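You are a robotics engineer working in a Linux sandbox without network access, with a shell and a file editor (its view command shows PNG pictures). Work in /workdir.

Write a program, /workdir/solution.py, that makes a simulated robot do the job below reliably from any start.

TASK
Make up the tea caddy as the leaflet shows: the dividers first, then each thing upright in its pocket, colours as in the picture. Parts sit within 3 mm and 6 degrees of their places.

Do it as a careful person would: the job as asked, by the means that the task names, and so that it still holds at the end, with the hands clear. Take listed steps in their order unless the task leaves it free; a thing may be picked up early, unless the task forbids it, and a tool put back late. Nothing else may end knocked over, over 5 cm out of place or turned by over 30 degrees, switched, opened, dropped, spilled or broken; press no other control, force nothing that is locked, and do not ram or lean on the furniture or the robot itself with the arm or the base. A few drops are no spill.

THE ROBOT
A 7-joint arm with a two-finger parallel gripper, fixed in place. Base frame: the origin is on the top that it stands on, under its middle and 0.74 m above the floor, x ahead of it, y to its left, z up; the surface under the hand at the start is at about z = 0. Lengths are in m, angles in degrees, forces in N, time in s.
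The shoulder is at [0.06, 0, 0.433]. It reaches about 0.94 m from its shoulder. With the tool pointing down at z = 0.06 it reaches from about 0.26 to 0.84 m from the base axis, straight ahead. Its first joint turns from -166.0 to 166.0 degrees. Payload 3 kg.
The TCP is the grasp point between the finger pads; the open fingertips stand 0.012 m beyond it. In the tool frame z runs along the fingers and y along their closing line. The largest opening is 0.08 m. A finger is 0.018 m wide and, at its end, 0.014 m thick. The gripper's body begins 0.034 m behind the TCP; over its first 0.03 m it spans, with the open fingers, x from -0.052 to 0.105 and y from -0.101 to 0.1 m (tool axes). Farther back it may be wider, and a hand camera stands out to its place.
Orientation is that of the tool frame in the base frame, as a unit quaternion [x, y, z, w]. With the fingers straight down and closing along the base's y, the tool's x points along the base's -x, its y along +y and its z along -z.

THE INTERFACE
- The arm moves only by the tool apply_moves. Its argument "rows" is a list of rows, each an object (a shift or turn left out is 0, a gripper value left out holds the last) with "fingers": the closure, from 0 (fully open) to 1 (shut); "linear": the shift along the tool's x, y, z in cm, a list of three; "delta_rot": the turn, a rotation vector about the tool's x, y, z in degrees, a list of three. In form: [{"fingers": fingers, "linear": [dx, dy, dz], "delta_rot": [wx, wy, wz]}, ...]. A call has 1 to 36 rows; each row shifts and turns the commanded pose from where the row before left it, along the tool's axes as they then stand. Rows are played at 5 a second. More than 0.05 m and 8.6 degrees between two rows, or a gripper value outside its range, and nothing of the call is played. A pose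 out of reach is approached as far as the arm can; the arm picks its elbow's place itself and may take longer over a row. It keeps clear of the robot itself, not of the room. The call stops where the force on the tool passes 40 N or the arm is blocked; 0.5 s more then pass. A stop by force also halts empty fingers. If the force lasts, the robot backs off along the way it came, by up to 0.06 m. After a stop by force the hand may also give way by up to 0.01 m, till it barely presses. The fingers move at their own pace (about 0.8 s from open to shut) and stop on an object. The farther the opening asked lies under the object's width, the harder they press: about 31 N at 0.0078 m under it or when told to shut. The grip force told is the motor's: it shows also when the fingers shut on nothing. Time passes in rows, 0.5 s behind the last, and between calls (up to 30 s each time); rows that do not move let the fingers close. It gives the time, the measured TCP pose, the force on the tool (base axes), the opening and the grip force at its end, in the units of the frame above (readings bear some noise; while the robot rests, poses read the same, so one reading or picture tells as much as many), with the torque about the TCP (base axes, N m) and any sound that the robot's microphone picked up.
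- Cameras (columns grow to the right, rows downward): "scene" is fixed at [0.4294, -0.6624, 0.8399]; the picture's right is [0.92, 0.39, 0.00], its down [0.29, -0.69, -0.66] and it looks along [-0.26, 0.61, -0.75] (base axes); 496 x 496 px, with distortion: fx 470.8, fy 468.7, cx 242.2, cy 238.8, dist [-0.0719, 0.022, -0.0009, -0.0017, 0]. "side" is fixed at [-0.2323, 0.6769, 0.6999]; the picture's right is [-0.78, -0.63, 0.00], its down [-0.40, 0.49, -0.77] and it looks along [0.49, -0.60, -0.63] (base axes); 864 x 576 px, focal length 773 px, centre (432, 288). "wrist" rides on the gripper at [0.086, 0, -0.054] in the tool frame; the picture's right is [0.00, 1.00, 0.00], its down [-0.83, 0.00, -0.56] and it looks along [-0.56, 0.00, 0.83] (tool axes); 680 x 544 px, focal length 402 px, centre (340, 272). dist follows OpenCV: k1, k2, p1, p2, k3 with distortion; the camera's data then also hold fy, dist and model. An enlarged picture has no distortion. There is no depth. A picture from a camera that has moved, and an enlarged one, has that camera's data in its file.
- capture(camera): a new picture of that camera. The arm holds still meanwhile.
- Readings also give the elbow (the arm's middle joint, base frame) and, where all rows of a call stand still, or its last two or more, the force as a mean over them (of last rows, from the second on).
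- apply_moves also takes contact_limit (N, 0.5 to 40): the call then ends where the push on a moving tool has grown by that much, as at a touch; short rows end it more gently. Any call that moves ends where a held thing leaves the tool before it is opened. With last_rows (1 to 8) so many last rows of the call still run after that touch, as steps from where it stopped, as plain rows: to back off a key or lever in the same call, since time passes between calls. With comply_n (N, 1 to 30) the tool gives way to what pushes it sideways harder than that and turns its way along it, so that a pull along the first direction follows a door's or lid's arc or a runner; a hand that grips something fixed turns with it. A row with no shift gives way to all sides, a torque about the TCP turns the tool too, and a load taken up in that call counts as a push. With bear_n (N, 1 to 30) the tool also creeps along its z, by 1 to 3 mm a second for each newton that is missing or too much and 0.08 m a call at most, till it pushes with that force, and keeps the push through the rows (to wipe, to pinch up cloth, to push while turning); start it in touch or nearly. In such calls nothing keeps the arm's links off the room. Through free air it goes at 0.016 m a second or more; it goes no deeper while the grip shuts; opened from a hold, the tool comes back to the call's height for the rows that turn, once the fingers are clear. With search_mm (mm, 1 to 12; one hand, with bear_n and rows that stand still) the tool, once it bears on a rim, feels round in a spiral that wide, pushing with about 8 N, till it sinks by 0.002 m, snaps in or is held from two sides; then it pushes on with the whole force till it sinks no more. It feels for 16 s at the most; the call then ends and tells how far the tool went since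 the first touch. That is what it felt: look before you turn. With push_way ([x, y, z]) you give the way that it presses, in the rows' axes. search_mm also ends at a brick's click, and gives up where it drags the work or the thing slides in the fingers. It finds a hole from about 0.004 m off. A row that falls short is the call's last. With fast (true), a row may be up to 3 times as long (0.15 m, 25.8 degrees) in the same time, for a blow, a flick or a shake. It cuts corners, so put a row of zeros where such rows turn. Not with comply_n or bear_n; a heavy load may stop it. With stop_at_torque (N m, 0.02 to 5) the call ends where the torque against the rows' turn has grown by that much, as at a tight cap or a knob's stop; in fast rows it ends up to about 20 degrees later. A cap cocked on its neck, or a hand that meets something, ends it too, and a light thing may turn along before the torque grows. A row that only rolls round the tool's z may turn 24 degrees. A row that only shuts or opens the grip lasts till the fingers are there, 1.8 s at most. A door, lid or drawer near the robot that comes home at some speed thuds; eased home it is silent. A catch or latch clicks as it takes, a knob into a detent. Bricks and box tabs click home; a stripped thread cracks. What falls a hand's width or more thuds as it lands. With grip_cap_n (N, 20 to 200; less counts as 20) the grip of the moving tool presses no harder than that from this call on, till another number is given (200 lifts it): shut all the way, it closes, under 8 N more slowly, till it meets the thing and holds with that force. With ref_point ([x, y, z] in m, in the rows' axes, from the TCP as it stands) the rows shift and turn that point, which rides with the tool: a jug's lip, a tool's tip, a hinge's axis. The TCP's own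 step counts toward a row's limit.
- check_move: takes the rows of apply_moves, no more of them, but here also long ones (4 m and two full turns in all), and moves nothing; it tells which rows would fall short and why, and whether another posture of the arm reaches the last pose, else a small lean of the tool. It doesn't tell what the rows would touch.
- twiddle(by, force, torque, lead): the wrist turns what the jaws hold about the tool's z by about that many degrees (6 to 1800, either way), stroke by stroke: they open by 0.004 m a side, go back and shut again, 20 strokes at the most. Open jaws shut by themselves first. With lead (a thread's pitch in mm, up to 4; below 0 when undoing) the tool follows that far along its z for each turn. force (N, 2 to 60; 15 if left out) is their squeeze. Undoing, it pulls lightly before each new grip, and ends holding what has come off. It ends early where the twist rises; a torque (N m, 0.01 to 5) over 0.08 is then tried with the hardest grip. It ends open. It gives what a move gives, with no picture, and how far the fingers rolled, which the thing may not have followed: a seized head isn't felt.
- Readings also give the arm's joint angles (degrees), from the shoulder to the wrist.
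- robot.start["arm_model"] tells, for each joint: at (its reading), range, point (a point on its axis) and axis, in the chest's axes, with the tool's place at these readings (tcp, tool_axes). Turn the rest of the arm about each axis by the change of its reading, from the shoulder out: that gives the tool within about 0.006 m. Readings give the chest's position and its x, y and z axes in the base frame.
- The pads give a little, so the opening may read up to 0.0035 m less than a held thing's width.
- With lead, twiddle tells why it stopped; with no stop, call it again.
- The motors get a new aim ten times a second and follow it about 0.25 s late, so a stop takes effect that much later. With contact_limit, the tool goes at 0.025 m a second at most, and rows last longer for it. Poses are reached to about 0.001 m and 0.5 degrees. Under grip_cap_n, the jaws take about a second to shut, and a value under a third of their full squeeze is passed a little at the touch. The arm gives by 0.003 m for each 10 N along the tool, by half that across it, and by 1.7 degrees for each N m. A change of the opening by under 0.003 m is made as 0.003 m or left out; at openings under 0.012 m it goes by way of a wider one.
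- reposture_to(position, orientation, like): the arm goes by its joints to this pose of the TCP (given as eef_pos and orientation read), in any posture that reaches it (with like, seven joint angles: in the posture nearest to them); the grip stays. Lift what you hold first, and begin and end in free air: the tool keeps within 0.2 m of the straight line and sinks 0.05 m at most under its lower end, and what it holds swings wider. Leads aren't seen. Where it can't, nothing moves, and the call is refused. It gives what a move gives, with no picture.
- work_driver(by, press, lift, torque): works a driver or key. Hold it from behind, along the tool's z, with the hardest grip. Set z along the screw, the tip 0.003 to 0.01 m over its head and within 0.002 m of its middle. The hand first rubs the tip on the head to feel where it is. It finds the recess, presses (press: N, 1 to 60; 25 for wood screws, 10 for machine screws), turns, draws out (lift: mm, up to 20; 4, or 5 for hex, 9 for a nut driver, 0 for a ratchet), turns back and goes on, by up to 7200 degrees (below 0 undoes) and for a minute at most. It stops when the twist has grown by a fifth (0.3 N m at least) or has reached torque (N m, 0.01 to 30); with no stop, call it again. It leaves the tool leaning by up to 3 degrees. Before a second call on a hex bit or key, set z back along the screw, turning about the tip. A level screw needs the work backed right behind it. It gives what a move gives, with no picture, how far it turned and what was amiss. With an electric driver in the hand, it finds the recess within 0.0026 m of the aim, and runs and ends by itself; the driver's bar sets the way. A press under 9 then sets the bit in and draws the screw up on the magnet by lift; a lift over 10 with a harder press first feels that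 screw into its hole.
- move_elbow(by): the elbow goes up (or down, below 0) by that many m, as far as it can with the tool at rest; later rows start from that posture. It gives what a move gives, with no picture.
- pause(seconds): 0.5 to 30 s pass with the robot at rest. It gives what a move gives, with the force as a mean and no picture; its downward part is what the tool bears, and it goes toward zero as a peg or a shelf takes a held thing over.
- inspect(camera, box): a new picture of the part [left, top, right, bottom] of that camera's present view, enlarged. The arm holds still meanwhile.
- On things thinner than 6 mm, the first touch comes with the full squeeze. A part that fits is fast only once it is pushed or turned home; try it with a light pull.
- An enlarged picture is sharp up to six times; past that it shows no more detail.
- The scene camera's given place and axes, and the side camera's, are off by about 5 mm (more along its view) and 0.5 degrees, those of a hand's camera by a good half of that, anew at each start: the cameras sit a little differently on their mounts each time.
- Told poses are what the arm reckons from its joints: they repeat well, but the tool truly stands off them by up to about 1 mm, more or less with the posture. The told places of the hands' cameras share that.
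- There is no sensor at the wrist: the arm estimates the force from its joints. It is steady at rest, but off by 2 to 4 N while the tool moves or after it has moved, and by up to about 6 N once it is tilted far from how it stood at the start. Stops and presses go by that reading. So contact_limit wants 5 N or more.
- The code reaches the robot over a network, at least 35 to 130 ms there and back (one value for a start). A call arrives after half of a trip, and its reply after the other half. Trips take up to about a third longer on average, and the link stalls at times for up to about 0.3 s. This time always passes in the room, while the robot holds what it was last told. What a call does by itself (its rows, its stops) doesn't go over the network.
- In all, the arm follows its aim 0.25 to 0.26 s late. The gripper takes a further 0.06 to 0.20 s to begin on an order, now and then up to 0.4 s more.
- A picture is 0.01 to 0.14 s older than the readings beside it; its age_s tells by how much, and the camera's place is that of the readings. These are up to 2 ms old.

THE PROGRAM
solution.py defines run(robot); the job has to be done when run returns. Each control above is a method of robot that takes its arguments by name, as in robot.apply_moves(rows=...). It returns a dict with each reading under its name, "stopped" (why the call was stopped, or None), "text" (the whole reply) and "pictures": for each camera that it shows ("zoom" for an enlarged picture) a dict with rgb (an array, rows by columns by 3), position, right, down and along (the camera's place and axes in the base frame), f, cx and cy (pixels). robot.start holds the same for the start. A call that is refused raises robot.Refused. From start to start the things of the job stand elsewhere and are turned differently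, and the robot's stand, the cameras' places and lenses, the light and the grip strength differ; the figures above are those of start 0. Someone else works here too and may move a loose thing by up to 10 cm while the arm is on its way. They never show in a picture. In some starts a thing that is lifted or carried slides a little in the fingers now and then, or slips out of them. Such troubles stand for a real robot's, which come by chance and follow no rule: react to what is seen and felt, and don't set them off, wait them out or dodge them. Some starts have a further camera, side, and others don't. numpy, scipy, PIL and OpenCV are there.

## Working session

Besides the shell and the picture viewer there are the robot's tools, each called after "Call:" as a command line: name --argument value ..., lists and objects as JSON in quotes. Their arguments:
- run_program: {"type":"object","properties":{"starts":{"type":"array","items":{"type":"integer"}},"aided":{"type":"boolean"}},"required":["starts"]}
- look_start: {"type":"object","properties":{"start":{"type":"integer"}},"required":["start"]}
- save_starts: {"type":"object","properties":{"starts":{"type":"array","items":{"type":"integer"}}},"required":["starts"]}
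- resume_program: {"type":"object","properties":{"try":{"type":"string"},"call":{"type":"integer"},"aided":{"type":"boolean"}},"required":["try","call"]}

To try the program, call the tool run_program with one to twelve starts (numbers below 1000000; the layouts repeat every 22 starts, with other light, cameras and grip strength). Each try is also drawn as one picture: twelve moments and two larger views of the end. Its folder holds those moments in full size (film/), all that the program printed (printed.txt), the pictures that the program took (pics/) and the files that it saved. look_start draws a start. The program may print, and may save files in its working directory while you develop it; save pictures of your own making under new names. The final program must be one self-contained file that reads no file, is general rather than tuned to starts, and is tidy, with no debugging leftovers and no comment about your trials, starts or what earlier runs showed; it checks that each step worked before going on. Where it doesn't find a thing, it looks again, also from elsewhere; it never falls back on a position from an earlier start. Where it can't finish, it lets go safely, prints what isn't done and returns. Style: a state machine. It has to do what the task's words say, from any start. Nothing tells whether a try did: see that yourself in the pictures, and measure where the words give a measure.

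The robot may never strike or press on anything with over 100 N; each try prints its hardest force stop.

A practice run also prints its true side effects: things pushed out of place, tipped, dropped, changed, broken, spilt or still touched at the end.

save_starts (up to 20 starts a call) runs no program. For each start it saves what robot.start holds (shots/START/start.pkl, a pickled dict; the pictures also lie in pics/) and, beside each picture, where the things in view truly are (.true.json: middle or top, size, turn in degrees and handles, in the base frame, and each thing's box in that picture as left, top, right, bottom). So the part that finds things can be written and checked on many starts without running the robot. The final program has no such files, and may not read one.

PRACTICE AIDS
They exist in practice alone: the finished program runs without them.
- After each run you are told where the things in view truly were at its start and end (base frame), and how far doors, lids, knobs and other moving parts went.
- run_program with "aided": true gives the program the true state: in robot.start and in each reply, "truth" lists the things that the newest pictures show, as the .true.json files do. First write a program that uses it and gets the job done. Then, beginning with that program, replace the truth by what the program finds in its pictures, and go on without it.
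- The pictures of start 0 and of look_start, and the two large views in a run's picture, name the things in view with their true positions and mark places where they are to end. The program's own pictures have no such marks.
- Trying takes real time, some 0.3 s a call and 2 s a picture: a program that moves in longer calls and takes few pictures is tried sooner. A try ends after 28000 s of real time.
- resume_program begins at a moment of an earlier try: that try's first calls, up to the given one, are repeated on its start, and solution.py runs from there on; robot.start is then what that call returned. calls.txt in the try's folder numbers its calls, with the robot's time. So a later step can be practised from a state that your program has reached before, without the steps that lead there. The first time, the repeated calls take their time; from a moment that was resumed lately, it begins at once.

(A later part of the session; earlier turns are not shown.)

```bash
cd /workdir && cat src/80_job.py
```

```text
# ------------------------------------------------------------ the machine

FAINTLY_SEEN, SEEN, WELL_SEEN, CLEARLY_BETTER = 0.33, 0.42, 0.55, 0.1
JUST_GRASPED = (0.8, 0.7, 0.5, 0.4, 0.15, 0.5)
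HELD_STEADY = (0.2, 0.3, 0.15, 0.3, 0.1, 0.3)
HELD_PIVOTED = (0.2, 0.5, 0.4, 0.5, 3.0, 0.5)
HELD_SLID = (1.0, 0.7, 3.5, 1.2, 3.0, 1.2)
HELD_SANK = (1.0, 0.7, 3.5, 1.2, 0.6, 1.2)
PIVOTS = (-36, -24, -12, 12, 24, 36)
ASKEW = 7
MOST_SETBACKS = 8
MOST_STEPS = 900
SURVEY_HEIGHT = 0.42
MOST_MISSES = 4
MOST_OPENINGS = 25
HOVER, PRESS, SPOT_DEPTH = 4 * MM, 2.2 * MM, 8 * MM
CIRCLES = MM * np.array([1.2, 1.8, 2.4, 3.0])


class State(Enum):
    SURVEY = auto()
    FIND = auto()
    CHOOSE = auto()
    APPROACH = auto()
    GRASP = auto()
    SLIDE = auto()
    CARRY = auto()
    ALIGN = auto()
    INSERT = auto()
    STAND_UP = auto()
    RELEASE = auto()
    INSPECT = auto()
    RETIRE = auto()
    DONE = auto()


@dataclass
class Transfer:
    """A part on its way to its place, or to a spot on the table."""
    part: Thing
    grip: Grip
    station: Station
    spot: np.ndarray = None
    spin: np.ndarray = None
    grasped: np.ndarray = None
    in_hand: np.ndarray = None
    misses: int = 0

    @property
    def target(self):
        return self.part.holder.pose @ self.part.place if self.spot is None else self.spot

    @property
    def depth(self):
        return self.part.depth if self.spot is None else SPOT_DEPTH

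    def tool_at(self, height):
        """The tool pose that holds the part so high over its target."""
        return shifted(self.target @ self.spin @ inverse(self.in_hand), height * Z)

    def foot_heights(self, tool):
        """How high over its target the corners of the part's foot are at a tool pose."""
        return moved(tool @ self.in_hand, self.part.shape.corners)[:, 2] - self.target[2, 3]

    def slide_since(self, in_hand):
        corners = self.part.shape.corners
        return np.linalg.norm(moved(self.in_hand, corners) - moved(in_hand, corners), axis=1).max()


def overviews(reach=0.44, height=0.62, azimuths=(-63, -21, 21, 63), yaw=0):
    return [looking_down(turn(2, azimuth) @ (reach, 0, height), azimuth + yaw, CAMERA_LEAN) for azimuth in azimuths]


def close_views(point, height, yaws):
    """Tool poses that look down on a point, with the camera turned in different ways."""
    azimuth = azimuth_of(point)
    camera = turn(2, azimuth) @ (max(np.hypot(*point[:2]), 0.34), 0, height)
    return [looking_down(camera, azimuth + yaw, 25 if yaw else CAMERA_LEAN) for yaw in yaws]


def raised_views(tool):
    """Tool poses over this one at which a held part stays upright."""
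    spot = tool[:3, 3] + max(0.36 / np.hypot(*tool[:2, 3]) - 1, 0) * tool[:3, 3] * (1, 1, 0)
    return [frame(spot + rise * Z, turn(2, yaw) @ tool[:3, :3]) for rise in (0.12, 0.24) for yaw in (0, 60, -60)]


def side_views(thing):
    """Tool poses that look aslant at the long sides of a thing, or at its ends if it lies on its side."""
    middle = moved(thing.pose, thing.shape.size * Z / 2) * (1, 1, 0)
    way = azimuth_of(thing.pose[:3, 2 if abs(thing.pose[2, 2]) < 0.5 else 1])
    return [looking_down(middle + turn(2, yaw) @ (-back, 0, height), yaw, lean)
            for back, height, lean in ((0.15, 0.24, 5), (0.09, 0.3, 22), (0.2, 0.32, 8)) for yaw in (way, way - 180)]


def corner_error(shape, pose, wanted):
    """How far sideways the foot of a thing is from where it should be, at worst."""
    corners = shape.corners * bool(shape.period)
    return np.linalg.norm((moved(pose, corners) - moved(wanted, corners))[:, :2], axis=1).max()


class Job:
    """The state machine: each state is a method that acts, checks the outcome and names the next state."""

    def __init__(self, robot):
        self.arm, self.table = Arm(robot), Table()
        self.transfer = None
        self.slid = False

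    def run(self):
        state = State.SURVEY
        for _ in range(MOST_STEPS):
            state = getattr(self, state.name.lower())()
            if state is State.DONE:
                return
        self.retire()

    # Looking

    @property
    def holding(self):
        return self.transfer is not None and self.transfer.in_hand is not None

    def swing(self, station):
        if not self.holding:
            return self.arm.swing(station, self.table.tall())
        shape = self.transfer.part.shape
        load = moved(self.transfer.in_hand, surface_points(shape.solids, 0.03))
        return self.arm.swing(station, self.table.tall(), load, 22 if shape is POT else 40)

    def views_from(self, poses):
        """Yields a view from each of the poses that the arm can get to."""
        for pose in poses:
            tall = self.table.tall()
            postures, costs = good_postures([pose], tall)
            clear = least_gap(tall + ROBOT, moved(pose, HAND_OUTLINE)).min() > 0.03
            if clear and len(costs) and self.swing(Station(pose, pose, postures, costs)):
                yield self.look()

    def look(self, spreads=HELD_STEADY, free=True):
        """A new view; a held part is measured in it."""
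        view = self.arm.look(free)
        if self.holding:
            self.measure_held(view, spreads)
        return view

    def measure_held(self, view, spreads):
        """Finds how the part lies in the fingers: about as before, or else slid or swung between the pads."""
        transfer, part = self.transfer, self.transfer.part

        def sight(pivot, spreads):
            guess = view.tool @ PADS @ frame(rotation=turn(1, pivot)) @ inverse(PADS) @ transfer.grasped
            return fit(view, self.table.model(part), guess, doubt_in_hand(view.tool, guess, spreads))

        steady, slid = sight(0, spreads), sight(0, HELD_SANK if part.shape is LONG_DIVIDER else HELD_SLID)
        likely = spreads is HELD_PIVOTED or slid.pose[2, 3] < steady.pose[2, 3] + 0.5 * MM
        seen = slid if slid.support > steady.support + CLEARLY_BETTER * (1 if likely else 2.5) else steady
        if seen.support < WELL_SEEN:
            swung = max((sight(pivot, HELD_SLID) for pivot in PIVOTS), key=lambda sighting: sighting.support)
            seen = swung if swung.support > max(WELL_SEEN, seen.support + 2 * CLEARLY_BETTER) else seen
        part.pose, transfer.in_hand = seen.pose, inverse(view.tool) @ seen.pose
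        if seen is not steady or spreads is not HELD_STEADY:
            transfer.grasped = transfer.in_hand
        view.load = part.solids

    def locate(self, thing, view, tilt):
        """A sighting of a resting thing, about where it is taken to be."""
        if tilt_of(thing.pose) > ASKEW:
            guess, priors = thing.pose, (doubt(0.8, 0.8, 1.5, 1), doubt(4, 3, 7, 4))
        else:
            guess = flat(*thing.pose[:3, 3], yaw_of(thing.pose))
            priors = doubt(0.8, 0.5, tilt, 0.4), doubt(4, 1 + tilt, tilt, 2.5)
        seen, pushed = (self.table.sight(thing, view, prior, guess) for prior in priors)
        return pushed if pushed.support > max(SEEN, seen.support + CLEARLY_BETTER) else seen

    def track(self, thing, view, tilt=0.12):
        """Updates the pose of a resting thing from a view; False if it is not about where it was."""
        seen = self.locate(thing, view, tilt)
        shown = seen.support > (FAINTLY_SEEN if thing is self.table.caddy or thing.setbacks > 1 else SEEN)
        if shown:
            thing.pose = seen.pose
        return shown

    def learn_facing(self, thing):
        for view in self.views_from(side_views(thing)):
            if not self.track(thing, view):
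                return thing.lose()
            self.table.note_facing(thing, [view])
            if thing.facing_known:
                return

    def survey(self):
        """Finds the caddy, calibrates the camera on it and finds the rest."""
        arm, table, caddy = self.arm, self.table, self.table.caddy
        arm.rise_to(SURVEY_HEIGHT)
        views = list(self.views_from(overviews()))
        further = self.views_from(overviews(0.36, 0.55, (40, 0, -40, -90, 90), 60))
        for thing in (caddy, table.leaflet):
            while not table.discover(thing, views, SURE_CREDIT, drift=5):
                views.append(next(further, None))
                if views[-1] is None:
                    return State.RETIRE
        views += self.views_from(close_views(caddy.pose[:3, 3], 0.36, (90, 0, -90)))
        arm.mount = table.refine([caddy], views, arm.mount, 4)
        table.discover(table.tub, views, 0.1)
        found = [caddy] + [part for part in table.by_size if table.discover(part, views, SURE_CREDIT)]
        arm.mount = table.refine(found, views, arm.mount, 1.5)
        for thing in found:
            if not thing.facing_known:
                table.note_facing(thing, views)
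        return State.CHOOSE

    def missing(self):
        return [thing for thing in [self.table.caddy] + self.table.by_size
                if thing.pose is None and not thing.seated and thing.setbacks <= MOST_SETBACKS]

    def search(self, thing, view, views):
        """Looks for a thing in the newest of the views; how it rests is settled by adding two from its sides."""
        if self.table.discover(thing, [view], SURE_CREDIT, views) and len(thing.stances) > 1:
            views += islice(self.views_from(side_views(thing)), 2)
            thing.pose = None
            self.table.discover(thing, views[-5:], SURE_CREDIT, views[:-5])

    def find(self):
        """Looks for the missing things, first around where they were last seen and then all over the table."""
        table, missing, views = self.table, self.missing(), []
        if self.holding:
            missing, poses = [table.caddy], raised_views(self.transfer.station.above)
        else:
            poses = [pose for thing in missing[:2] if thing.last_seen is not None
                     for pose in close_views(thing.last_seen, 0.42, (0, 70, -70))]
            poses += overviews(0.58, 0.5, (70, 35, -35, -70)) + overviews(0.36, 0.5, (-95, -60, -25, 25, 60, 95), 50)
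        self.arm.rise_to(0.16)
        for view in self.views_from(poses):
            views.append(view)
            for thing in missing:
                if thing.pose is None and not table.recognise(thing, view):
                    self.search(thing, view, views)
            if all(thing.pose is not None for thing in missing):
                break
        for thing in missing:
            if thing.pose is None and not table.discover(thing, views, LEAST_CREDIT):
                thing.setbacks += 1 if self.holding else MOST_SETBACKS // 2
            elif not thing.facing_known:
                table.note_facing(thing, views)
        if not self.holding:
            return State.CHOOSE
        return State.CARRY if table.caddy.pose is not None and table.caddy.facing_known else self.put_aside("no caddy")

    # Planning

    def choose(self):
        """Picks the next part in the leaflet's order that the hand can take to its place."""
        table, self.transfer = self.table, None
        if self.missing():
            return State.FIND
        if table.caddy.pose is None:
            return State.RETIRE
        if not self.slid:
            self.slid, self.transfer = True, self.plan_slide()
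        for step in table.steps:
            waiting = [part for part in step if not part.seated and part.pose is not None
                       and part.setbacks < MOST_SETBACKS and (part.holder is table.caddy or part.holder.seated)]
            for part in [table.caddy] + waiting:
                if not part.facing_known and self.transfer is None:
                    self.learn_facing(part)
                    if part.pose is None:
                        return State.FIND
            for plan in (self.plan, self.plan_detour):
                for part in waiting:
                    self.transfer = self.transfer or plan(part)
            if self.transfer:
                return State.APPROACH
            if step[0].shape in DIVIDERS and not all(part.seated for part in step):
                break
        return State.INSPECT

    def plan(self, part, spot=None, grips=None):
        """Plans to take a part to a spot or else to its place; a fallen one goes to a spot first."""
        table = self.table
        if part.fallen and spot is None:
            transfers = filter(None, (self.plan(part, spot) for spot in table.spots_for(part)[:5]))
            return min(transfers, key=lambda transfer: transfer.station.costs.min(), default=None)
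        target = part.holder.pose @ part.place if spot is None else spot
        found = best_transfer(part.shape, grips or part.grips, part.pose, target,
                              table.site(part), table.site(part, target), self.arm.joints)
        return found and Transfer(part, *found, spot)

    def plan_if(self, part, mover, pose):
        """Whether a part could be taken to its place if a thing stood elsewhere."""
        actual, mover.pose = mover.pose, pose
        possible = self.plan(part) is not None
        mover.pose = actual
        return possible

    def plan_detour(self, part):
        """Plans to set a part, or a neighbour that is in its way, down on a free spot."""
        def away(other):
            return distance(other.pose, part.pose)[0]

        loose = [other for other in self.table.parts if not other.seated and other.pose is not None
                 and other.shape not in DIVIDERS and away(other) < 0.15]
        for mover in sorted(loose, key=away):
            if mover is not part and not self.plan_if(part, mover, None):
                continue
            for spot in self.table.spots_for(mover)[:6]:
                transfer = self.plan(mover, spot)
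                if transfer and self.plan_if(part, mover, spot):
                    return transfer
        return None

    def plan_slide(self):
        """Plans to slide the caddy a little outward if it stands too near the robot to work in."""
        caddy = self.table.caddy
        room = STAND.gap(moved(caddy.pose, CADDY.edges["point"]) * (1, 1, 0) + STAND.pose[2, 3] * Z).min()
        if room > 0.05:
            return None
        side = np.sign(caddy.pose[:3, 1] @ caddy.pose[:3, 3])
        return self.plan(caddy, shifted(caddy.pose, min(0.04, 0.075 - room) * side * caddy.pose[:3, 1]),
                         [grip for grip in caddy.grips if grip.tool[1, 3] * side > 0])

    # Handling

    def setback(self, reason, lost=False):
        """Gives up this try at a part, with the hand open and clear."""
        part, grip = self.transfer.part, self.transfer.grip
        print(f"{part.name}: {reason}")
        part.setbacks += 1
        part.bad_grips.append(grip)
        self.transfer.in_hand = None
        self.arm.set_gap(grip.ready)
        self.arm.rise_to(self.transfer.station.above[2, 3])
        if lost:
            part.lose()
        return State.CHOOSE

    def approach(self):
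        """Brings the open hand down to just over the part, watching the part on the way."""
        arm, part, grip = self.arm, self.transfer.part, self.transfer.grip
        planned = part.pose
        arm.set_gap(grip.ready)
        if not self.swing(self.transfer.station):
            return self.setback("no way to it")
        if not self.track(part, self.look()):
            return self.setback("not where it was", lost=True)
        if corner_error(part.shape, part.pose, planned) > 5 * MM:
            return State.CHOOSE
        tool = part.pose @ grip.tool
        over = part.shape.heights(part.pose).max() - tool[2, 3] + FINGERTIP + 12 * MM
        if not arm.go(shifted(tool, over * Z), touch=TOUCH):
            return self.setback("the hand was stopped over it")
        if not self.track(part, self.look()):
            return self.setback("not where it was", lost=True)
        return State.GRASP

    def gripping(self):
        gap, grip = self.arm.gap, self.transfer.grip
        return abs(gap - grip.held) < min(2.5 * MM, abs(gap - grip.asked))

    def grasp(self):
        arm, transfer = self.arm, self.transfer
        part, grip = transfer.part, transfer.grip
        tool = part.pose @ grip.tool
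        if not (arm.go(tool, 4 * MM, TOUCH) or (part.fallen and distance(arm.pose, tool)[0] < 5 * MM)):
            return self.setback("the fingers were stopped beside it")
        arm.set_gap(grip.asked, grip.squeeze)
        if not self.gripping():
            return self.setback("the fingers did not close on it", lost=True)
        if part is self.table.caddy:
            return State.SLIDE
        self.table.note_free_spot(part)
        transfer.grasped = transfer.in_hand = inverse(arm.look().tool) @ part.pose
        self.look(JUST_GRASPED)
        if not (arm.rise_to(transfer.station.above[2, 3]) and self.gripping()):
            return self.setback("it did not come up", lost=True)
        self.look()
        return State.CARRY

    def slide(self):
        arm, caddy, grip = self.arm, self.table.caddy, self.transfer.grip
        arm.go(self.transfer.spot @ grip.tool, 4 * MM, 4 * TOUCH)
        caddy.pose = arm.pose @ inverse(grip.tool)
        caddy.pose = flat(*caddy.pose[:2, 3], 0, yaw_of(caddy.pose))
        arm.set_gap(grip.loose)
        arm.rise_to(self.transfer.station.above[2, 3])
        if not self.track(caddy, self.look()):
            caddy.lose()
        return State.CHOOSE

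    def dropped(self):
        self.transfer.part.pose = self.arm.pose @ self.transfer.in_hand
        return self.setback("it slipped out of the fingers", lost=True)

    def carry(self):
        """Takes the part to over its target."""
        arm, transfer = self.arm, self.transfer
        site, choices = self.table.site(transfer.part, transfer.target), []
        for spin in turns_of(transfer.part.shape, transfer.grip):
            station = site.station(transfer.target @ spin @ inverse(transfer.in_hand), transfer.grip.loose)
            if station:
                choices.append((station.nearest(arm.joints, 1)[1][0], spin, station))
        for _, transfer.spin, transfer.station in sorted(choices, key=lambda choice: choice[0])[:4]:
            arrived = self.swing(transfer.station)
            if not self.gripping():
                return self.dropped()
            if arrived:
                return State.ALIGN if transfer.grip.tipped is None else State.STAND_UP
        return self.put_aside("no way to its place")

    def put_aside(self, reason):
        """Sends the held part to a free spot instead, to be gripped anew."""
        transfer, part = self.transfer, self.transfer.part
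        print(f"{part.name}: {reason}")
        part.setbacks += 1
        part.bad_grips.append(transfer.grip)
        spots = self.table.spots_for(part)
        if not spots or part.setbacks > MOST_SETBACKS + 3:
            return State.RETIRE
        transfer.spot, transfer.misses = spots[part.setbacks % len(spots)], 0
        self.arm.rise_to(transfer.station.above[2, 3])
        return State.CARRY

    def measure(self):
        """Measures the held part and the caddy in one picture; False if the caddy is needed and gone."""
        view = self.look()
        return self.transfer.spot is not None or self.track(self.table.caddy, view)

    def sidestep(self):
        """The small shift that gives the part most room on its way down past its neighbours."""
        transfer = self.transfer
        foot = moved(transfer.target, surface_points(transfer.part.shape.solids[:1], 0.008) * (1, 1, 0))
        shifts = lattice([0, -2.5, 2.5], [0, -2.5, 2.5], [0]) * MM
        points = foot + shifts[:, None] + (transfer.depth + 2 * HOVER) * Z
        room = least_gap(self.table.solids(transfer.part), points).min(1)
        return shifts[np.argmax(np.minimum(room, 3 * MM) - 0.1 * np.abs(shifts).sum(1))]

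    def align(self):
        """Lowers the part to just over its pocket, correcting its way by the pictures."""
        arm, transfer = self.arm, self.transfer
        expected = transfer.target
        if not self.measure():
            self.table.caddy.lose()
            return State.FIND
        if distance(expected, transfer.target)[0] > 8 * MM:
            return State.CARRY
        aside, hover = self.sidestep(), transfer.depth + HOVER
        for height in (transfer.foot_heights(arm.pose).min() - HOVER, hover, hover):
            free = arm.go(shifted(transfer.tool_at(max(height, hover)), aside), touch=TOUCH)
            if not self.gripping():
                return self.dropped()
            if not free:
                return self.missed()
            if height == hover:
                wanted = transfer.tool_at(hover)
                self.measure()
                if corner_error(transfer.part.shape, *(tool @ transfer.in_hand for tool in (wanted, transfer.tool_at(hover)))) < MM:
                    break
        return State.INSERT

    def missed(self):
        """Lifts the part off what it has caught on, to try again."""
        transfer, holder, caddy = self.transfer, self.transfer.part.holder, self.table.caddy
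        self.arm.rise_to(transfer.station.above[2, 3])
        if not self.gripping():
            return self.dropped()
        self.look(HELD_PIVOTED)
        if transfer.spot is None and holder is not caddy:
            for view in self.views_from(raised_views(transfer.station.above)[-1:]):
                if self.track(caddy, view):
                    self.track(holder, view)
        transfer.misses += 1
        return State.CARRY if transfer.misses < MOST_MISSES else self.put_aside("it does not go in")

    def give(self, free):
        """How far over its aim the arm holds each corner of the part."""
        return self.transfer.foot_heights(self.arm.look(free).tool) - self.transfer.foot_heights(self.arm.aim)

    def ease_to(self, height, slack):
        """Presses the part lightly down to a height; while something holds it up, it circles, wider and deeper.

        The slack is the arm's give while the part hangs free.  False if the part stays caught or shifts in
        the fingers; a divider may tip, since the floor levels it again.
        """
        def caught():
            return give.max() > MM or min(np.ptp(give), np.ptp(give - slack)) > 0.5 * MM

        arm, transfer = self.arm, self.transfer
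        arm.go(transfer.tool_at(height), 2 * MM)
        give, before = self.give(free=False), transfer.in_hand
        if not caught():
            return True
        for radius in CIRCLES:
            arm.circle(transfer.tool_at(height - radius + CIRCLES[0]), radius)
            give = self.give(free=False)
            if not caught():
                break
        if transfer.part.shape not in DIVIDERS:
            self.look(HELD_PIVOTED, free=False)
        return give.max() < 1.3 * MM and transfer.slide_since(before) < 3 * MM

    def insert(self):
        """Feels the part into its pocket and lowers it until it stands on the floor."""
        arm, transfer = self.arm, self.transfer
        if not arm.go(transfer.tool_at(transfer.depth + HOVER / 2), touch=2 * TOUCH):
            return self.missed()
        slack, height = self.give(free=True), transfer.depth
        for _ in range(3):
            if not self.ease_to(height - PRESS, slack):
                break
            arm.go(transfer.tool_at(-PRESS), 2 * MM, TOUCH)
            height = transfer.foot_heights(arm.pose).mean()
            if height < min(4 * MM, transfer.depth / 2) and self.gripping():
                self.centre_holder(height)
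                return State.RELEASE
        return self.missed()

    def centre_holder(self, height):
        """Uses the inserted part to draw its holder back, if that has been pushed aside in its own pocket."""
        holder = self.transfer.part.holder
        if self.transfer.spot is None and holder.seated and not holder.in_place(holder.pose, 1.5 * MM):
            holder.seat = holder.place
            self.arm.go(self.transfer.tool_at(height))

    def let_go(self):
        """Opens the fingers, again and again if they stick to the part; whether they have come free."""
        for _ in range(MOST_OPENINGS):
            self.arm.set_gap(self.transfer.grip.loose)
            if not self.gripping():
                return True
        return False

    def release(self):
        """Lets go, draws the hand back and checks that the part has stayed in its place."""
        arm, transfer, part = self.arm, self.transfer, self.transfer.part
        if not self.let_go():
            arm.set_gap(transfer.grip.asked, transfer.grip.squeeze)
            return self.missed()
        transfer.in_hand = None
        arm.rise_to(transfer.station.above[2, 3])
        part.pose = transfer.target @ transfer.spin
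        views = chain([self.look()], self.views_from(close_views(part.pose[:3, 3], 0.3, (0, 70, -70))))
        view = next((view for view in views if self.track(part, view, tilt=1.5)), None)
        if view is None:
            return self.setback("not where it was put", lost=True)
        if transfer.spot is None:
            self.track(self.table.caddy, view)
            if not part.settle():
                return self.setback("not in its place")
        return State.CHOOSE

    def stand_up(self):
        """Sets a fallen part down, tipped as its grip has it, and lets go; it is then looked for anew."""
        arm, transfer, part = self.arm, self.transfer, self.transfer.part
        self.look(HELD_PIVOTED)
        drop = min(part.shape.heights(part.pose).min() - transfer.spot[2, 3], arm.aim[2, 3] - transfer.station.pose[2, 3] + 3 * MM)
        arm.go(shifted(arm.aim, -drop * Z), touch=TOUCH)
        arm.set_gap(transfer.grip.loose)
        arm.go(arm.aim @ frame(-0.03 * Z), 0.01)
        part.pose = transfer.spot
        return self.setback("set down, to be gripped anew", lost=True)

    # Finishing

    def inspect(self):
        """Looks over the caddy from several sides; a part that no view confirms in its place is taken up again."""
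        table, caddy = self.table, self.table.caddy
        doubtful = {part: [] for part in table.parts if part.seated and not table.model(part).riders}
        self.arm.rise_to(0.16)
        for view in self.views_from(close_views(caddy.pose[:3, 3], 0.33, (0, 70, -70))):
            for part in list(doubtful) if self.track(caddy, view) else ():
                seen = table.sight(part, view, doubt(0.8, 0.5, 1.0, 0.4))
                if seen.support > SEEN and part.in_place(seen.pose, 3 * MM):
                    del doubtful[part]
                elif seen.length > 0.06:
                    doubtful[part].append(self.locate(part, view, 1.0))
        state = State.RETIRE
        for part, sightings in doubtful.items():
            seen = max(sightings, key=lambda sighting: sighting.support, default=None)
            if seen and (seen.support < FAINTLY_SEEN or not part.in_place(seen.pose, 3 * MM)):
                print(f"{part.name}: it has left its place")
                part.lose()
                part.pose = seen.pose if seen.support > SEEN else None
                part.setbacks, state = part.setbacks + 2, State.CHOOSE
        return state

    def retire(self):
        """Lets go of anything that is held, lifts the hand clear and reports."""
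        if self.holding:
            lowest = self.transfer.part.shape.heights(self.arm.pose @ self.transfer.in_hand).min()
            self.arm.go(shifted(self.arm.pose, -lowest * Z), 5 * MM, TOUCH)
            self.arm.set_gap(self.transfer.grip.loose)
        self.arm.rise_to(0.2)
        undone = [part.name for part in self.table.parts if not part.seated]
        print("Not in place: " + ", ".join(undone) if undone else "The tea caddy is made up.")
        return State.DONE


def run(robot):
    Job(robot).run()
```

```bash
cd /workdir && cat src/60_parts.py src/50_plan.py
```

```text
# ------------------------------------------------------------------ things

BACK_ROW, FRONT_ROW = 34.75, -27.25
SURE_CREDIT, LEAST_CREDIT, FAIR_CREDIT = 0.5, 0.25, 0.15
CLEAR_FACING = 0.5


@dataclass(eq=False)
class Thing:
    """Something on the table.  A part has a place in the frame of its holder, so deep under the holder's rim."""
    name: str
    shape: Shape
    colour: Colour
    holder: "Thing" = None
    place: np.ndarray = None
    depth: float = 0.0
    loose_pose: np.ndarray = None
    seat: np.ndarray = None
    last_seen: np.ndarray = None
    rack: np.ndarray = None
    facing: float = 0.0
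    setbacks: int = 0
    bad_grips: list = field(default_factory=list)

    @property
    def seated(self):
        return self.seat is not None

    @property
    def pose(self):
        """Where it is, if that is known; a seated part rides with its holder."""
        if not self.seated:
            return self.loose_pose
        return None if self.holder.pose is None else self.holder.pose @ self.seat

    @pose.setter
    def pose(self, pose):
        if self.seated:
            seat = inverse(self.holder.pose) @ pose
            self.seat = flat(*seat[:2, 3], self.place[2, 3], yaw_of(seat))
        else:
            self.loose_pose = pose

    @property
    def solids(self):
        return [] if self.pose is None else placed(self.pose, self.shape.solids)

    @property
    def stances(self):
        """The ways it may rest: only one that has been lost may have fallen over."""
        return self.shape.stances[:1 if self.last_seen is None else None]

    @property
    def fallen(self):
        return tilt_of(self.pose) > 45

    @property
    def facing_known(self):
        """Whether it is clear which way round it stands, or after a fall which end is its top."""
        in_doubt = self.shape.gaps or len(self.stances) > 1
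        return self.seated or not in_doubt or self.facing >= CLEAR_FACING

    @property
    def grips(self):
        """Its grips as it lies, made dearer by each like one that has gone wrong."""
        def failures(grip):
            return sum(shift < 6 * MM and angle < 20 for shift, angle in
                       (distance(grip.tool, bad.tool) for bad in self.bad_grips))

        def rights(grip):
            tool = self.pose @ grip.tool
            return abs(tool[2, 1]) < 0.17 and tilt_of(tool) > 125 and tilt_of(grip.tipped) < tilt_of(self.pose) - 45

        options = GRIPS[self.shape]
        if self.fallen:
            options = list(filter(rights, RIGHTING_GRIPS[self.shape])) + shifting_grips(self.shape, self.pose)
        return [replace(grip, cost=grip.cost + 400 * failures(grip)) for grip in options]

    def rides_on(self, other):
        return self.seated and (self.holder is other or self.holder.rides_on(other))

    def lose(self):
        self.last_seen = self.last_seen if self.pose is None else self.pose[:3, 3]
        self.loose_pose, self.seat, self.facing = None, None, 0.0

    def offset(self, pose):
        """How the part's top lies, at a pose, to the nearest of the alike turns of its place."""
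        top = frame(self.shape.size * Z)
        offset = inverse(self.holder.pose @ self.place @ top) @ pose @ top
        spin = yaw_of(offset) - (wrapped(yaw_of(offset), self.shape.period) if self.shape.period else 0)
        return offset @ flat(0, 0, 0, -spin)

    def in_place(self, pose, tolerance):
        offset = self.offset(pose)
        return np.hypot(*offset[:2, 3]) < tolerance and abs(offset[2, 3]) < 3 * MM and distance(offset, frame())[1] < 5

    def settle(self):
        """Counts the part as seated if it lies close enough to its place."""
        if self.in_place(self.pose, 2.3 * MM):
            offset = self.offset(self.pose)
            self.seat = self.place @ flat(*offset[:2, 3], 0, yaw_of(offset))
        return self.seated


def leaflet_steps(caddy):
    """The parts, grouped by the leaflet's steps."""
    def part(name, shape, colour, x, y, z=FLOOR, yaw=0.0, holder=caddy):
        return Thing(name, shape, colour, holder, flat(x * MM, y * MM, z * MM, yaw), holder.shape.size[2] - z * MM)

    block = part("pod block", BLOCK, BROWN, 0, BACK_ROW)
    pot = part("sugar pot", POT, WHITE, 0, FRONT_ROW)
    return [[part("long divider", LONG_DIVIDER, BAMBOO, 0, SLOT_Y)],
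            [part("left divider", SHORT_DIVIDER, BAMBOO, -SLOT_X, 0, yaw=90),
             part("right divider", SHORT_DIVIDER, BAMBOO, SLOT_X, 0, yaw=90)],
            [block],
            [part(f"{name} pod", POD, colour, x, 0, HOLE_FLOOR, holder=block) for name, colour, x in
             (("purple", PURPLE, 0), ("gold", GOLD, -HOLE_PITCH), ("teal", TEAL, HOLE_PITCH))],
            [part(f"{name} carton", CARTON, colour, x, BACK_ROW) for name, colour, x in
             (("red", RED, -108.7), ("yellow", YELLOW, -76.8), ("blue", BLUE, 108.7), ("green", GREEN, 76.8))],
            [pot],
            [part("lid", LID, BAMBOO, 0, 0, 40 - LID_PLUG, holder=pot)],
            [part("left cup", CUP, WHITE, -92.75, FRONT_ROW), part("right cup", CUP, WHITE, 92.75, FRONT_ROW)]]


class Table:
    """What is known of the things on the table."""

    def __init__(self):
        self.caddy = Thing("caddy", CADDY, BROWN)
        self.leaflet = Thing("leaflet", LEAFLET, ANY)
        self.tub = Thing("tub", TUB, TEAL)
        self.steps = leaflet_steps(self.caddy)
        self.parts = [part for step in self.steps for part in step]
        self.by_size = sorted(self.parts, key=lambda part: -part.shape.size.prod())
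        self.things = [self.caddy, self.leaflet, self.tub] + self.parts
        self.free_spots = []

    def solids(self, *left_out):
        return [solid for thing in self.things if thing not in left_out for solid in thing.solids]

    def tall(self):
        """What stands higher than the parts do; until the leaflet is found, it may be anywhere."""
        return self.leaflet.solids or [Solid(flat(1.4, 0, 0.1), (1, 1, 0.17))]

    def site(self, part, target=None):
        """The surroundings of a part, or of a target for it."""
        own, pose = (part.solids, part.pose) if target is None else ([], target)
        return Site(self.solids(part), own, self.tall(), part.shape.heights(pose).min())

    def note_free_spot(self, part):
        """Keeps the spot that a part is lifted from, as one where something can stand."""
        if part.shape in DIVIDERS:
            part.rack = part.pose if part.rack is None else part.rack
        elif tilt_of(part.pose) < 1 and part.pose[2, 3] < 7 * MM:
            self.free_spots.append(part.pose[:3, 3])

    def spots_for(self, part):
        """Poses at which a part may be set down, those with the most room first."""
        if part.shape in DIVIDERS:
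            return [] if part.rack is None else [part.rack]
        spots = np.reshape(self.free_spots, (-1, 3))
        room = np.minimum(least_gap(self.solids(part), spots + 0.02 * Z), STAND.gap(spots + 0.07 * Z) - 0.06)
        order = [index for index in np.argsort(-room) if room[index] > np.hypot(*part.shape.size[:2]) / 2 + 0.01]
        return [flat(*spots[index], yaw_of(part.pose) + yaw) for index in order
                for yaw in ((0, 90) if part.shape.period else (0,))]

    def model(self, thing):
        """A thing with all that is seated in it."""
        riders = [(self.model(part), part.seat) for part in self.parts if part.seated and part.holder is thing]
        return Model(thing.shape, thing.colour, riders, thing.depth - 6 * MM if thing.seated else -np.inf)

    def around(self, thing):
        """The solids of all but a thing and what is seated in it."""
        return self.solids(thing, *[part for part in self.parts if part.rides_on(thing)])

    def sight(self, thing, view, prior, guess=None):
        return fit(view, self.model(thing), thing.pose if guess is None else guess, prior, self.around(thing))

    def facing(self, thing, view):
        """Above 0 if a view shows the thing the way round that it is taken to be, below 0 if flipped."""
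        shape, seen = thing.shape, self.sight(thing, view, doubt(1, 1, 1.5 if thing.fallen else 0.2, 0.4))
        if shape.gaps or shape.prints:
            return (facing_by_gaps if shape.gaps else facing_by_prints)(seen, shape, self.solids(thing))
        return 2 * (seen.support - self.sight(thing, view, doubt(1.5, 1.5, 2, 2), seen.pose @ shape.flip).support)

    def note_facing(self, thing, views):
        """Gathers evidence of which way round a thing is, and flips its pose if that is wrong."""
        thing.facing += sum(self.facing(thing, view) for view in views)
        if thing.facing < 0:
            thing.pose, thing.facing = thing.pose @ thing.shape.flip, -thing.facing

    def discover(self, thing, views, least_credit, witnesses=(), drift=2):
        """Looks for a thing in the free space that the views show; one that has been lost may lie askew."""
        others, tilt = self.around(thing), 0.2 if thing.last_seen is None or thing is self.caddy else 3

        def allowed(spots):
            reach = np.hypot(*spots.T)
            return (reach > 0.12) & (reach < 0.9) & (least_gap(others, np.c_[spots, np.full(len(spots), 0.008)]) > 0.004)

        found = [entry for stance in thing.stances
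                 for entry in detect(views, list(witnesses), self.model(thing), *stance, others, allowed, tilt, drift)]
        best_credit, sightings = max(found, key=lambda entry: entry[0], default=(0, []))
        if best_credit >= least_credit:
            thing.pose = max(sightings, key=lambda sighting: sighting.support * sighting.length).pose
        return best_credit >= least_credit

    def recognise(self, part, view):
        """Whether a lost part shows about in its own place after all."""
        if part.holder is None or not (part.holder.seated or part.holder is self.caddy) or part.holder.pose is None:
            return False
        seen = self.sight(part, view, doubt(2.5, 1.5, 1.5, 2.5), part.holder.pose @ part.place)
        if credit(seen, part.shape, part.colour) > FAIR_CREDIT:
            part.pose = seen.pose
            part.settle()
        return part.pose is not None

    def refine(self, things, views, mount, spread):
        """Fits the things to all the views at once, and returns the camera's mount that goes with that."""
        for shift in (spread, 1):
            groups = [[self.sight(thing, view, doubt(shift, 2, 0.3, 0.4 * shift)) for view in views] for thing in things]
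            groups = [[seen for seen in group if seen.support > 0.35 and seen.length > 0.06] for group in groups]
            level = [flat(*thing.pose[:2, 3], 0 if thing is self.caddy else TRAY / 2, yaw_of(thing.pose))
                     for thing in things]
            priors = [doubt(8, 0.7 if thing is self.caddy else 2, 0.15, 2) for thing in things]
            mount, poses = adjust(mount, groups, level, priors)
            for thing, pose in zip(things, poses):
                thing.pose = pose
            for view in views:
                view.mount = mount
        return mount


# ---------------------------------------------------------------- planning

TABLE = Solid(flat(0, 0, TRAY - 0.5), (3, 3, 0.5))
ROBOT = [STAND, MAST] + TRUNK
TALLEST_PART = 0.074
ROUTE_MARGIN = 0.018
CARRY_HEIGHT = 0.095
LIGHT_SQUEEZE, FULL_SQUEEZE = 20, 200
JOINT_WEIGHT = np.array([0.6, 0.8, 0.6, 0.6, 0.7, 0.7, 0.25])


@dataclass(eq=False)
class Grip:
    """A tool pose in a part's frame, with the openings and the greatest squeeze that go with it.

    A fallen part is let go in a tipped pose: as it lay, or on an edge from which it rocks onto the next face.
    """
    tool: np.ndarray
    ready: float
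    asked: float
    held: float
    loose: float
    squeeze: float
    cost: float
    tipped: np.ndarray = None


def grips(spots, yaws, leans, held, ready, loose, asked=0.0, squeeze=FULL_SQUEEZE, cost=0.0):
    """Grips at spots of a part; places and openings in mm."""
    openings = np.array([ready, asked, held, loose]) * MM
    return [Grip(pointing_down(np.array(spot) * MM, yaw, lean), *openings, squeeze, cost + 4 * max(lean, -1.5 * lean))
            for spot in spots for yaw in yaws for lean in leans]


def righting_grips(shape, yaws, *openings, **options):
    """Grips that turn a part by a quarter: from its side onto its foot, or from its top onto its side."""
    found = []
    for grip, yaw, lean, (start, share) in product(grips([(0, 0, 0)], [0], [0], *openings, **options), yaws,
                                                   RIGHTING_LEANS, ((0, 0.65), (90, 0.3))):
        side, depth = np.sign(lean), shape.size[int(yaw % 180 == 90)]
        tilt = start + np.degrees(np.arctan2(depth, shape.size[2])) / 2
        tool = pointing_down(share * shape.size * Z, yaw, lean + side * start) @ inverse(PADS)
        found.append(replace(grip, tool=tool, tipped=shape.rested(turn(1, -side * tilt) @ turn(2, -yaw))))
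    return found


def shifting_grips(shape, pose):
    """Shallow grips from above that carry a fallen part as it lies."""
    middle, found = moved(pose, shape.size * Z / 2), []
    level = middle[2] + 8 * MM if not shape.period else shape.heights(pose).max() + 3 * MM
    for axis in range(3 if shape.period else 2):
        width, yaw = shape.size[axis] / MM - (3 if shape is POD else 1), azimuth_of(pose[:3, axis])
        if abs(pose[2, axis]) < 0.5:
            found += grips([np.r_[middle[:2], level] / MM], (yaw - 90, yaw + 90), LEANS[:4], width,
                           width + 15, width + 15, width - 2.5, LIGHT_SQUEEZE, cost=600)
    return [replace(grip, tool=inverse(pose) @ grip.tool, tipped=shape.rested(pose[:3, :3])) for grip in found]


ALL_ROUND, LENGTHWISE, CROSSWISE = range(0, 360, 15), (90, -90), (0, 180)
LEANS = (0, 12, -12, 24, -22, 34)
RIGHTING_LEANS = (84, 78, 72, 66, -42, -48, -54)
GRIPS = {
    LONG_DIVIDER: grips([(0, 0, 22)], CROSSWISE, LEANS, 4.2, 26, 18),
    SHORT_DIVIDER: grips([(-9, 0, 22)], CROSSWISE, LEANS, 4.2, 26, 18),
    BLOCK: grips([(0, 0, 36)], LENGTHWISE, LEANS[:3], 38.2, 56, 52)
    + grips([(0, 0, 37)], CROSSWISE, LEANS[:3], 47, 64, 56, cost=60),
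    POD: grips([(0, 0, 32.2)], ALL_ROUND, LEANS + (45,), 32, 48, 42, squeeze=LIGHT_SQUEEZE)
    + grips([(0, 0, 36.7)], ALL_ROUND, LEANS, 32, 44, 42, squeeze=LIGHT_SQUEEZE, cost=100),
    CARTON: grips([(0, 0, 58)], CROSSWISE, LEANS, 47, 64, 56, asked=45)
    + grips([(0, 0, 65)], LENGTHWISE, LEANS, 30, 44, 38, asked=28, cost=120),
    POT: grips([(0, 0, 43)], LENGTHWISE, LEANS[:3], 73.6, 56, 62, asked=80)
    + grips([(52, 0, 43), (-52, 0, 43)], LENGTHWISE, LEANS[:3], 3.9, 20, 14, cost=200),
    LID: grips([(0, 0, 27)], ALL_ROUND, LEANS[:4], 17, 36, 28),
    CUP: grips([(0, 0, 60)], ALL_ROUND, LEANS, 55.5, 74, 64)
    + grips([(0, 0, 65)], ALL_ROUND, LEANS, 55.5, 70, 64, cost=40)
    + [grip for yaw in ALL_ROUND for side in (-1, 1)
       for grip in grips([turn(2, yaw) @ (0, side * 26.7, 62)], [yaw], LEANS[:4], 3, 20, 12, cost=200)],
    CADDY: grips([(0, 64, 32), (0, -64, 32)], CROSSWISE, LEANS, 8.8, 30, 24),
}
RIGHTING_GRIPS = {
    POD: righting_grips(POD, range(0, 360, 30), 30, 46, 46, squeeze=LIGHT_SQUEEZE),
    CARTON: righting_grips(CARTON, CROSSWISE, 47, 64, 64, asked=45) + righting_grips(CARTON, LENGTHWISE, 30, 46, 46, asked=28),
    CUP: righting_grips(CUP, range(0, 360, 30), 55.5, 74, 74),
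}


def joint_distance(a, b):
    return np.linalg.norm((a - b) * JOINT_WEIGHT, axis=-1)


def turns_of(shape, grip):
    """The poses, in the frame of its target, in which a part may be let go from a grip."""
    if grip.tipped is not None:
        return [flat(0, 0, 0, yaw) @ grip.tipped for yaw in range(0, 360, 30)]
    return [flat(0, 0, 0, yaw) for yaw in (range(0, 360, shape.period) if shape.period else ALL_ROUND)]


@cache
def finger_points(opening):
    return surface_points(finger_solids(opening), 4.5 * MM)


def hand_cost(pose, opening, obstacles, own):
    """What it costs to bring the hand straight down to a pose; infinite where it would touch something."""
    near = [solid for solid in obstacles + ROBOT if solid.gap(pose[:3, 3]) < 0.22]
    fingers = least_gap(near + [TABLE], moved(pose, finger_points(opening))).min()
    body = moved(pose, HAND_BODY)
    body = least_gap(near + own + [TABLE], np.vstack([body, body + 0.04 * Z])).min()
    if fingers < 1.5 * MM or body < 4.5 * MM:
        return np.inf
    return 25 * max(7 - fingers / MM, 0) + 6 * max(20 - body / MM, 0)


@dataclass(eq=False)
class Station:
    """A tool pose with the pose above it, and the postures up there that can go down to it."""
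    pose: np.ndarray
    above: np.ndarray
    postures: np.ndarray
    costs: np.ndarray

    def nearest(self, joints, count):
        """The best postures to go to from these joint angles, and what each costs."""
        costs = self.costs + joint_distance(self.postures, joints)
        order = np.argsort(costs)[:count]
        return self.postures[order], costs[order]


class Site:
    """The surroundings of one place where the hand is to work."""

    def __init__(self, obstacles, own, tall, foot):
        self.obstacles, self.own, self.tall = obstacles, own, tall
        self.rise = max(CARRY_HEIGHT - foot, 0.06)
        self.known = {}

    def station(self, pose, opening):
        key = (opening, *pose.round(4).flat)
            self.known[key] = self.work_out(pose, opening)

    def work_out(self, pose, opening):
        cost = hand_cost(pose, opening, self.obstacles, self.own)
        if np.isinf(cost):
            return None
        above = shifted(pose, self.rise * Z)
        postures, costs = good_postures([above, pose], self.tall)
        return Station(pose, above, postures, costs + cost) if len(costs) else None


def best_transfer(shape, options, start, target, pick, put, joints):
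    """The grip, station and postures that take a part from its start pose to its target most easily."""
    best = (np.inf, None)
    for grip in sorted(options, key=lambda option: option.cost):
        if grip.cost + 60 > best[0]:
            break
        first = pick.station(start @ grip.tool, grip.ready)
        if first is None:
            continue
        costs = grip.cost + first.costs + 0.2 * joint_distance(first.postures, joints)
        if costs.min() > best[0]:
            continue
        for second in filter(None, (put.station(target @ spin @ grip.tool, grip.loose) for spin in turns_of(shape, grip))):
            totals = costs + (joint_distance(first.postures[:, None], second.postures) + second.costs).min(1)
            if totals.min() < best[0]:
                best = (totals.min(), (grip, replace(first, costs=totals)))
    return best[1]


def route(start, goal, tall, load, most_tilt, attempt=0):
    """Postures to pass between two postures, such that the hand and its load stay clear; None if there are none."""
    points = np.vstack([HAND_OUTLINE, load])
    ends = Postures([start, goal])
    upright = ends.rotation[0].T @ Z
    least_up = min(np.cos(np.radians(most_tilt)), (ends.rotation[1] @ upright)[2] - 0.1)
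    shares = np.linspace(0, 1, 14)

    def room(joints):
        arm = Postures(joints.reshape(-1, 7))
        world = arm.on_tool(points)
        gaps = np.minimum(least_gap(tall + ROBOT, world), world[..., 2] - TALLEST_PART).min(1)
        gaps = np.minimum(gaps, arm.link_gap(tall) + 0.008)
        return np.where((arm.rotation @ upright)[:, 2] > least_up, gaps, -1).reshape(joints.shape[:-1])

    def clear(first, last):
        gaps = room(np.atleast_2d(first)[:, None] + shares[:, None] * np.atleast_2d(last - first)[:, None])
        near_ends = np.minimum(gaps[:, :1] + 0.05 * shares, gaps[:, -1:] + 0.05 * (1 - shares)) - 2 * MM
        return (gaps >= np.minimum(ROUTE_MARGIN, near_ends)).all(1)

    if attempt < 2 and clear(start, goal)[0]:
        return []
    random, leaving, arriving = np.random.default_rng(attempt), np.empty((0, 7)), np.empty((0, 7))
    for scatter in (6, 12, 20, 30):
        vias = start + random.uniform(0, 1, (120, 1)) * (goal - start)
        vias = vias + scatter * (random.normal(size=vias.shape) - (0, 0.5, 0, 0.3, 0, 0, 0))
        vias = vias[(Postures(vias).slack() > 3) & (room(vias) > ROUTE_MARGIN + 4 * MM)]
        vias = vias[np.argsort(joint_distance(start, vias) + joint_distance(vias, goal))][:50]
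        if not len(vias):
            continue
        out, back = clear(start, vias), clear(vias, goal)
        if (out & back).any():
            return [vias[out & back][0]]
        leaving, arriving = np.vstack([leaving, vias[out][:3]]), np.vstack([arriving, vias[back][:3]])
    for via in leaving if len(arriving) else ():
        onward = arriving[clear(via, arriving)]
        if len(onward):
            return [via, onward[0]]
    return None


def looking_down(camera, yaw, lean):
    """The tool pose that has the camera at a place."""
    pose = pointing_down((0, 0, 0), yaw, lean)
    return shifted(pose, np.asarray(camera) - pose[:3, :3] @ CAMERA_AT)
```

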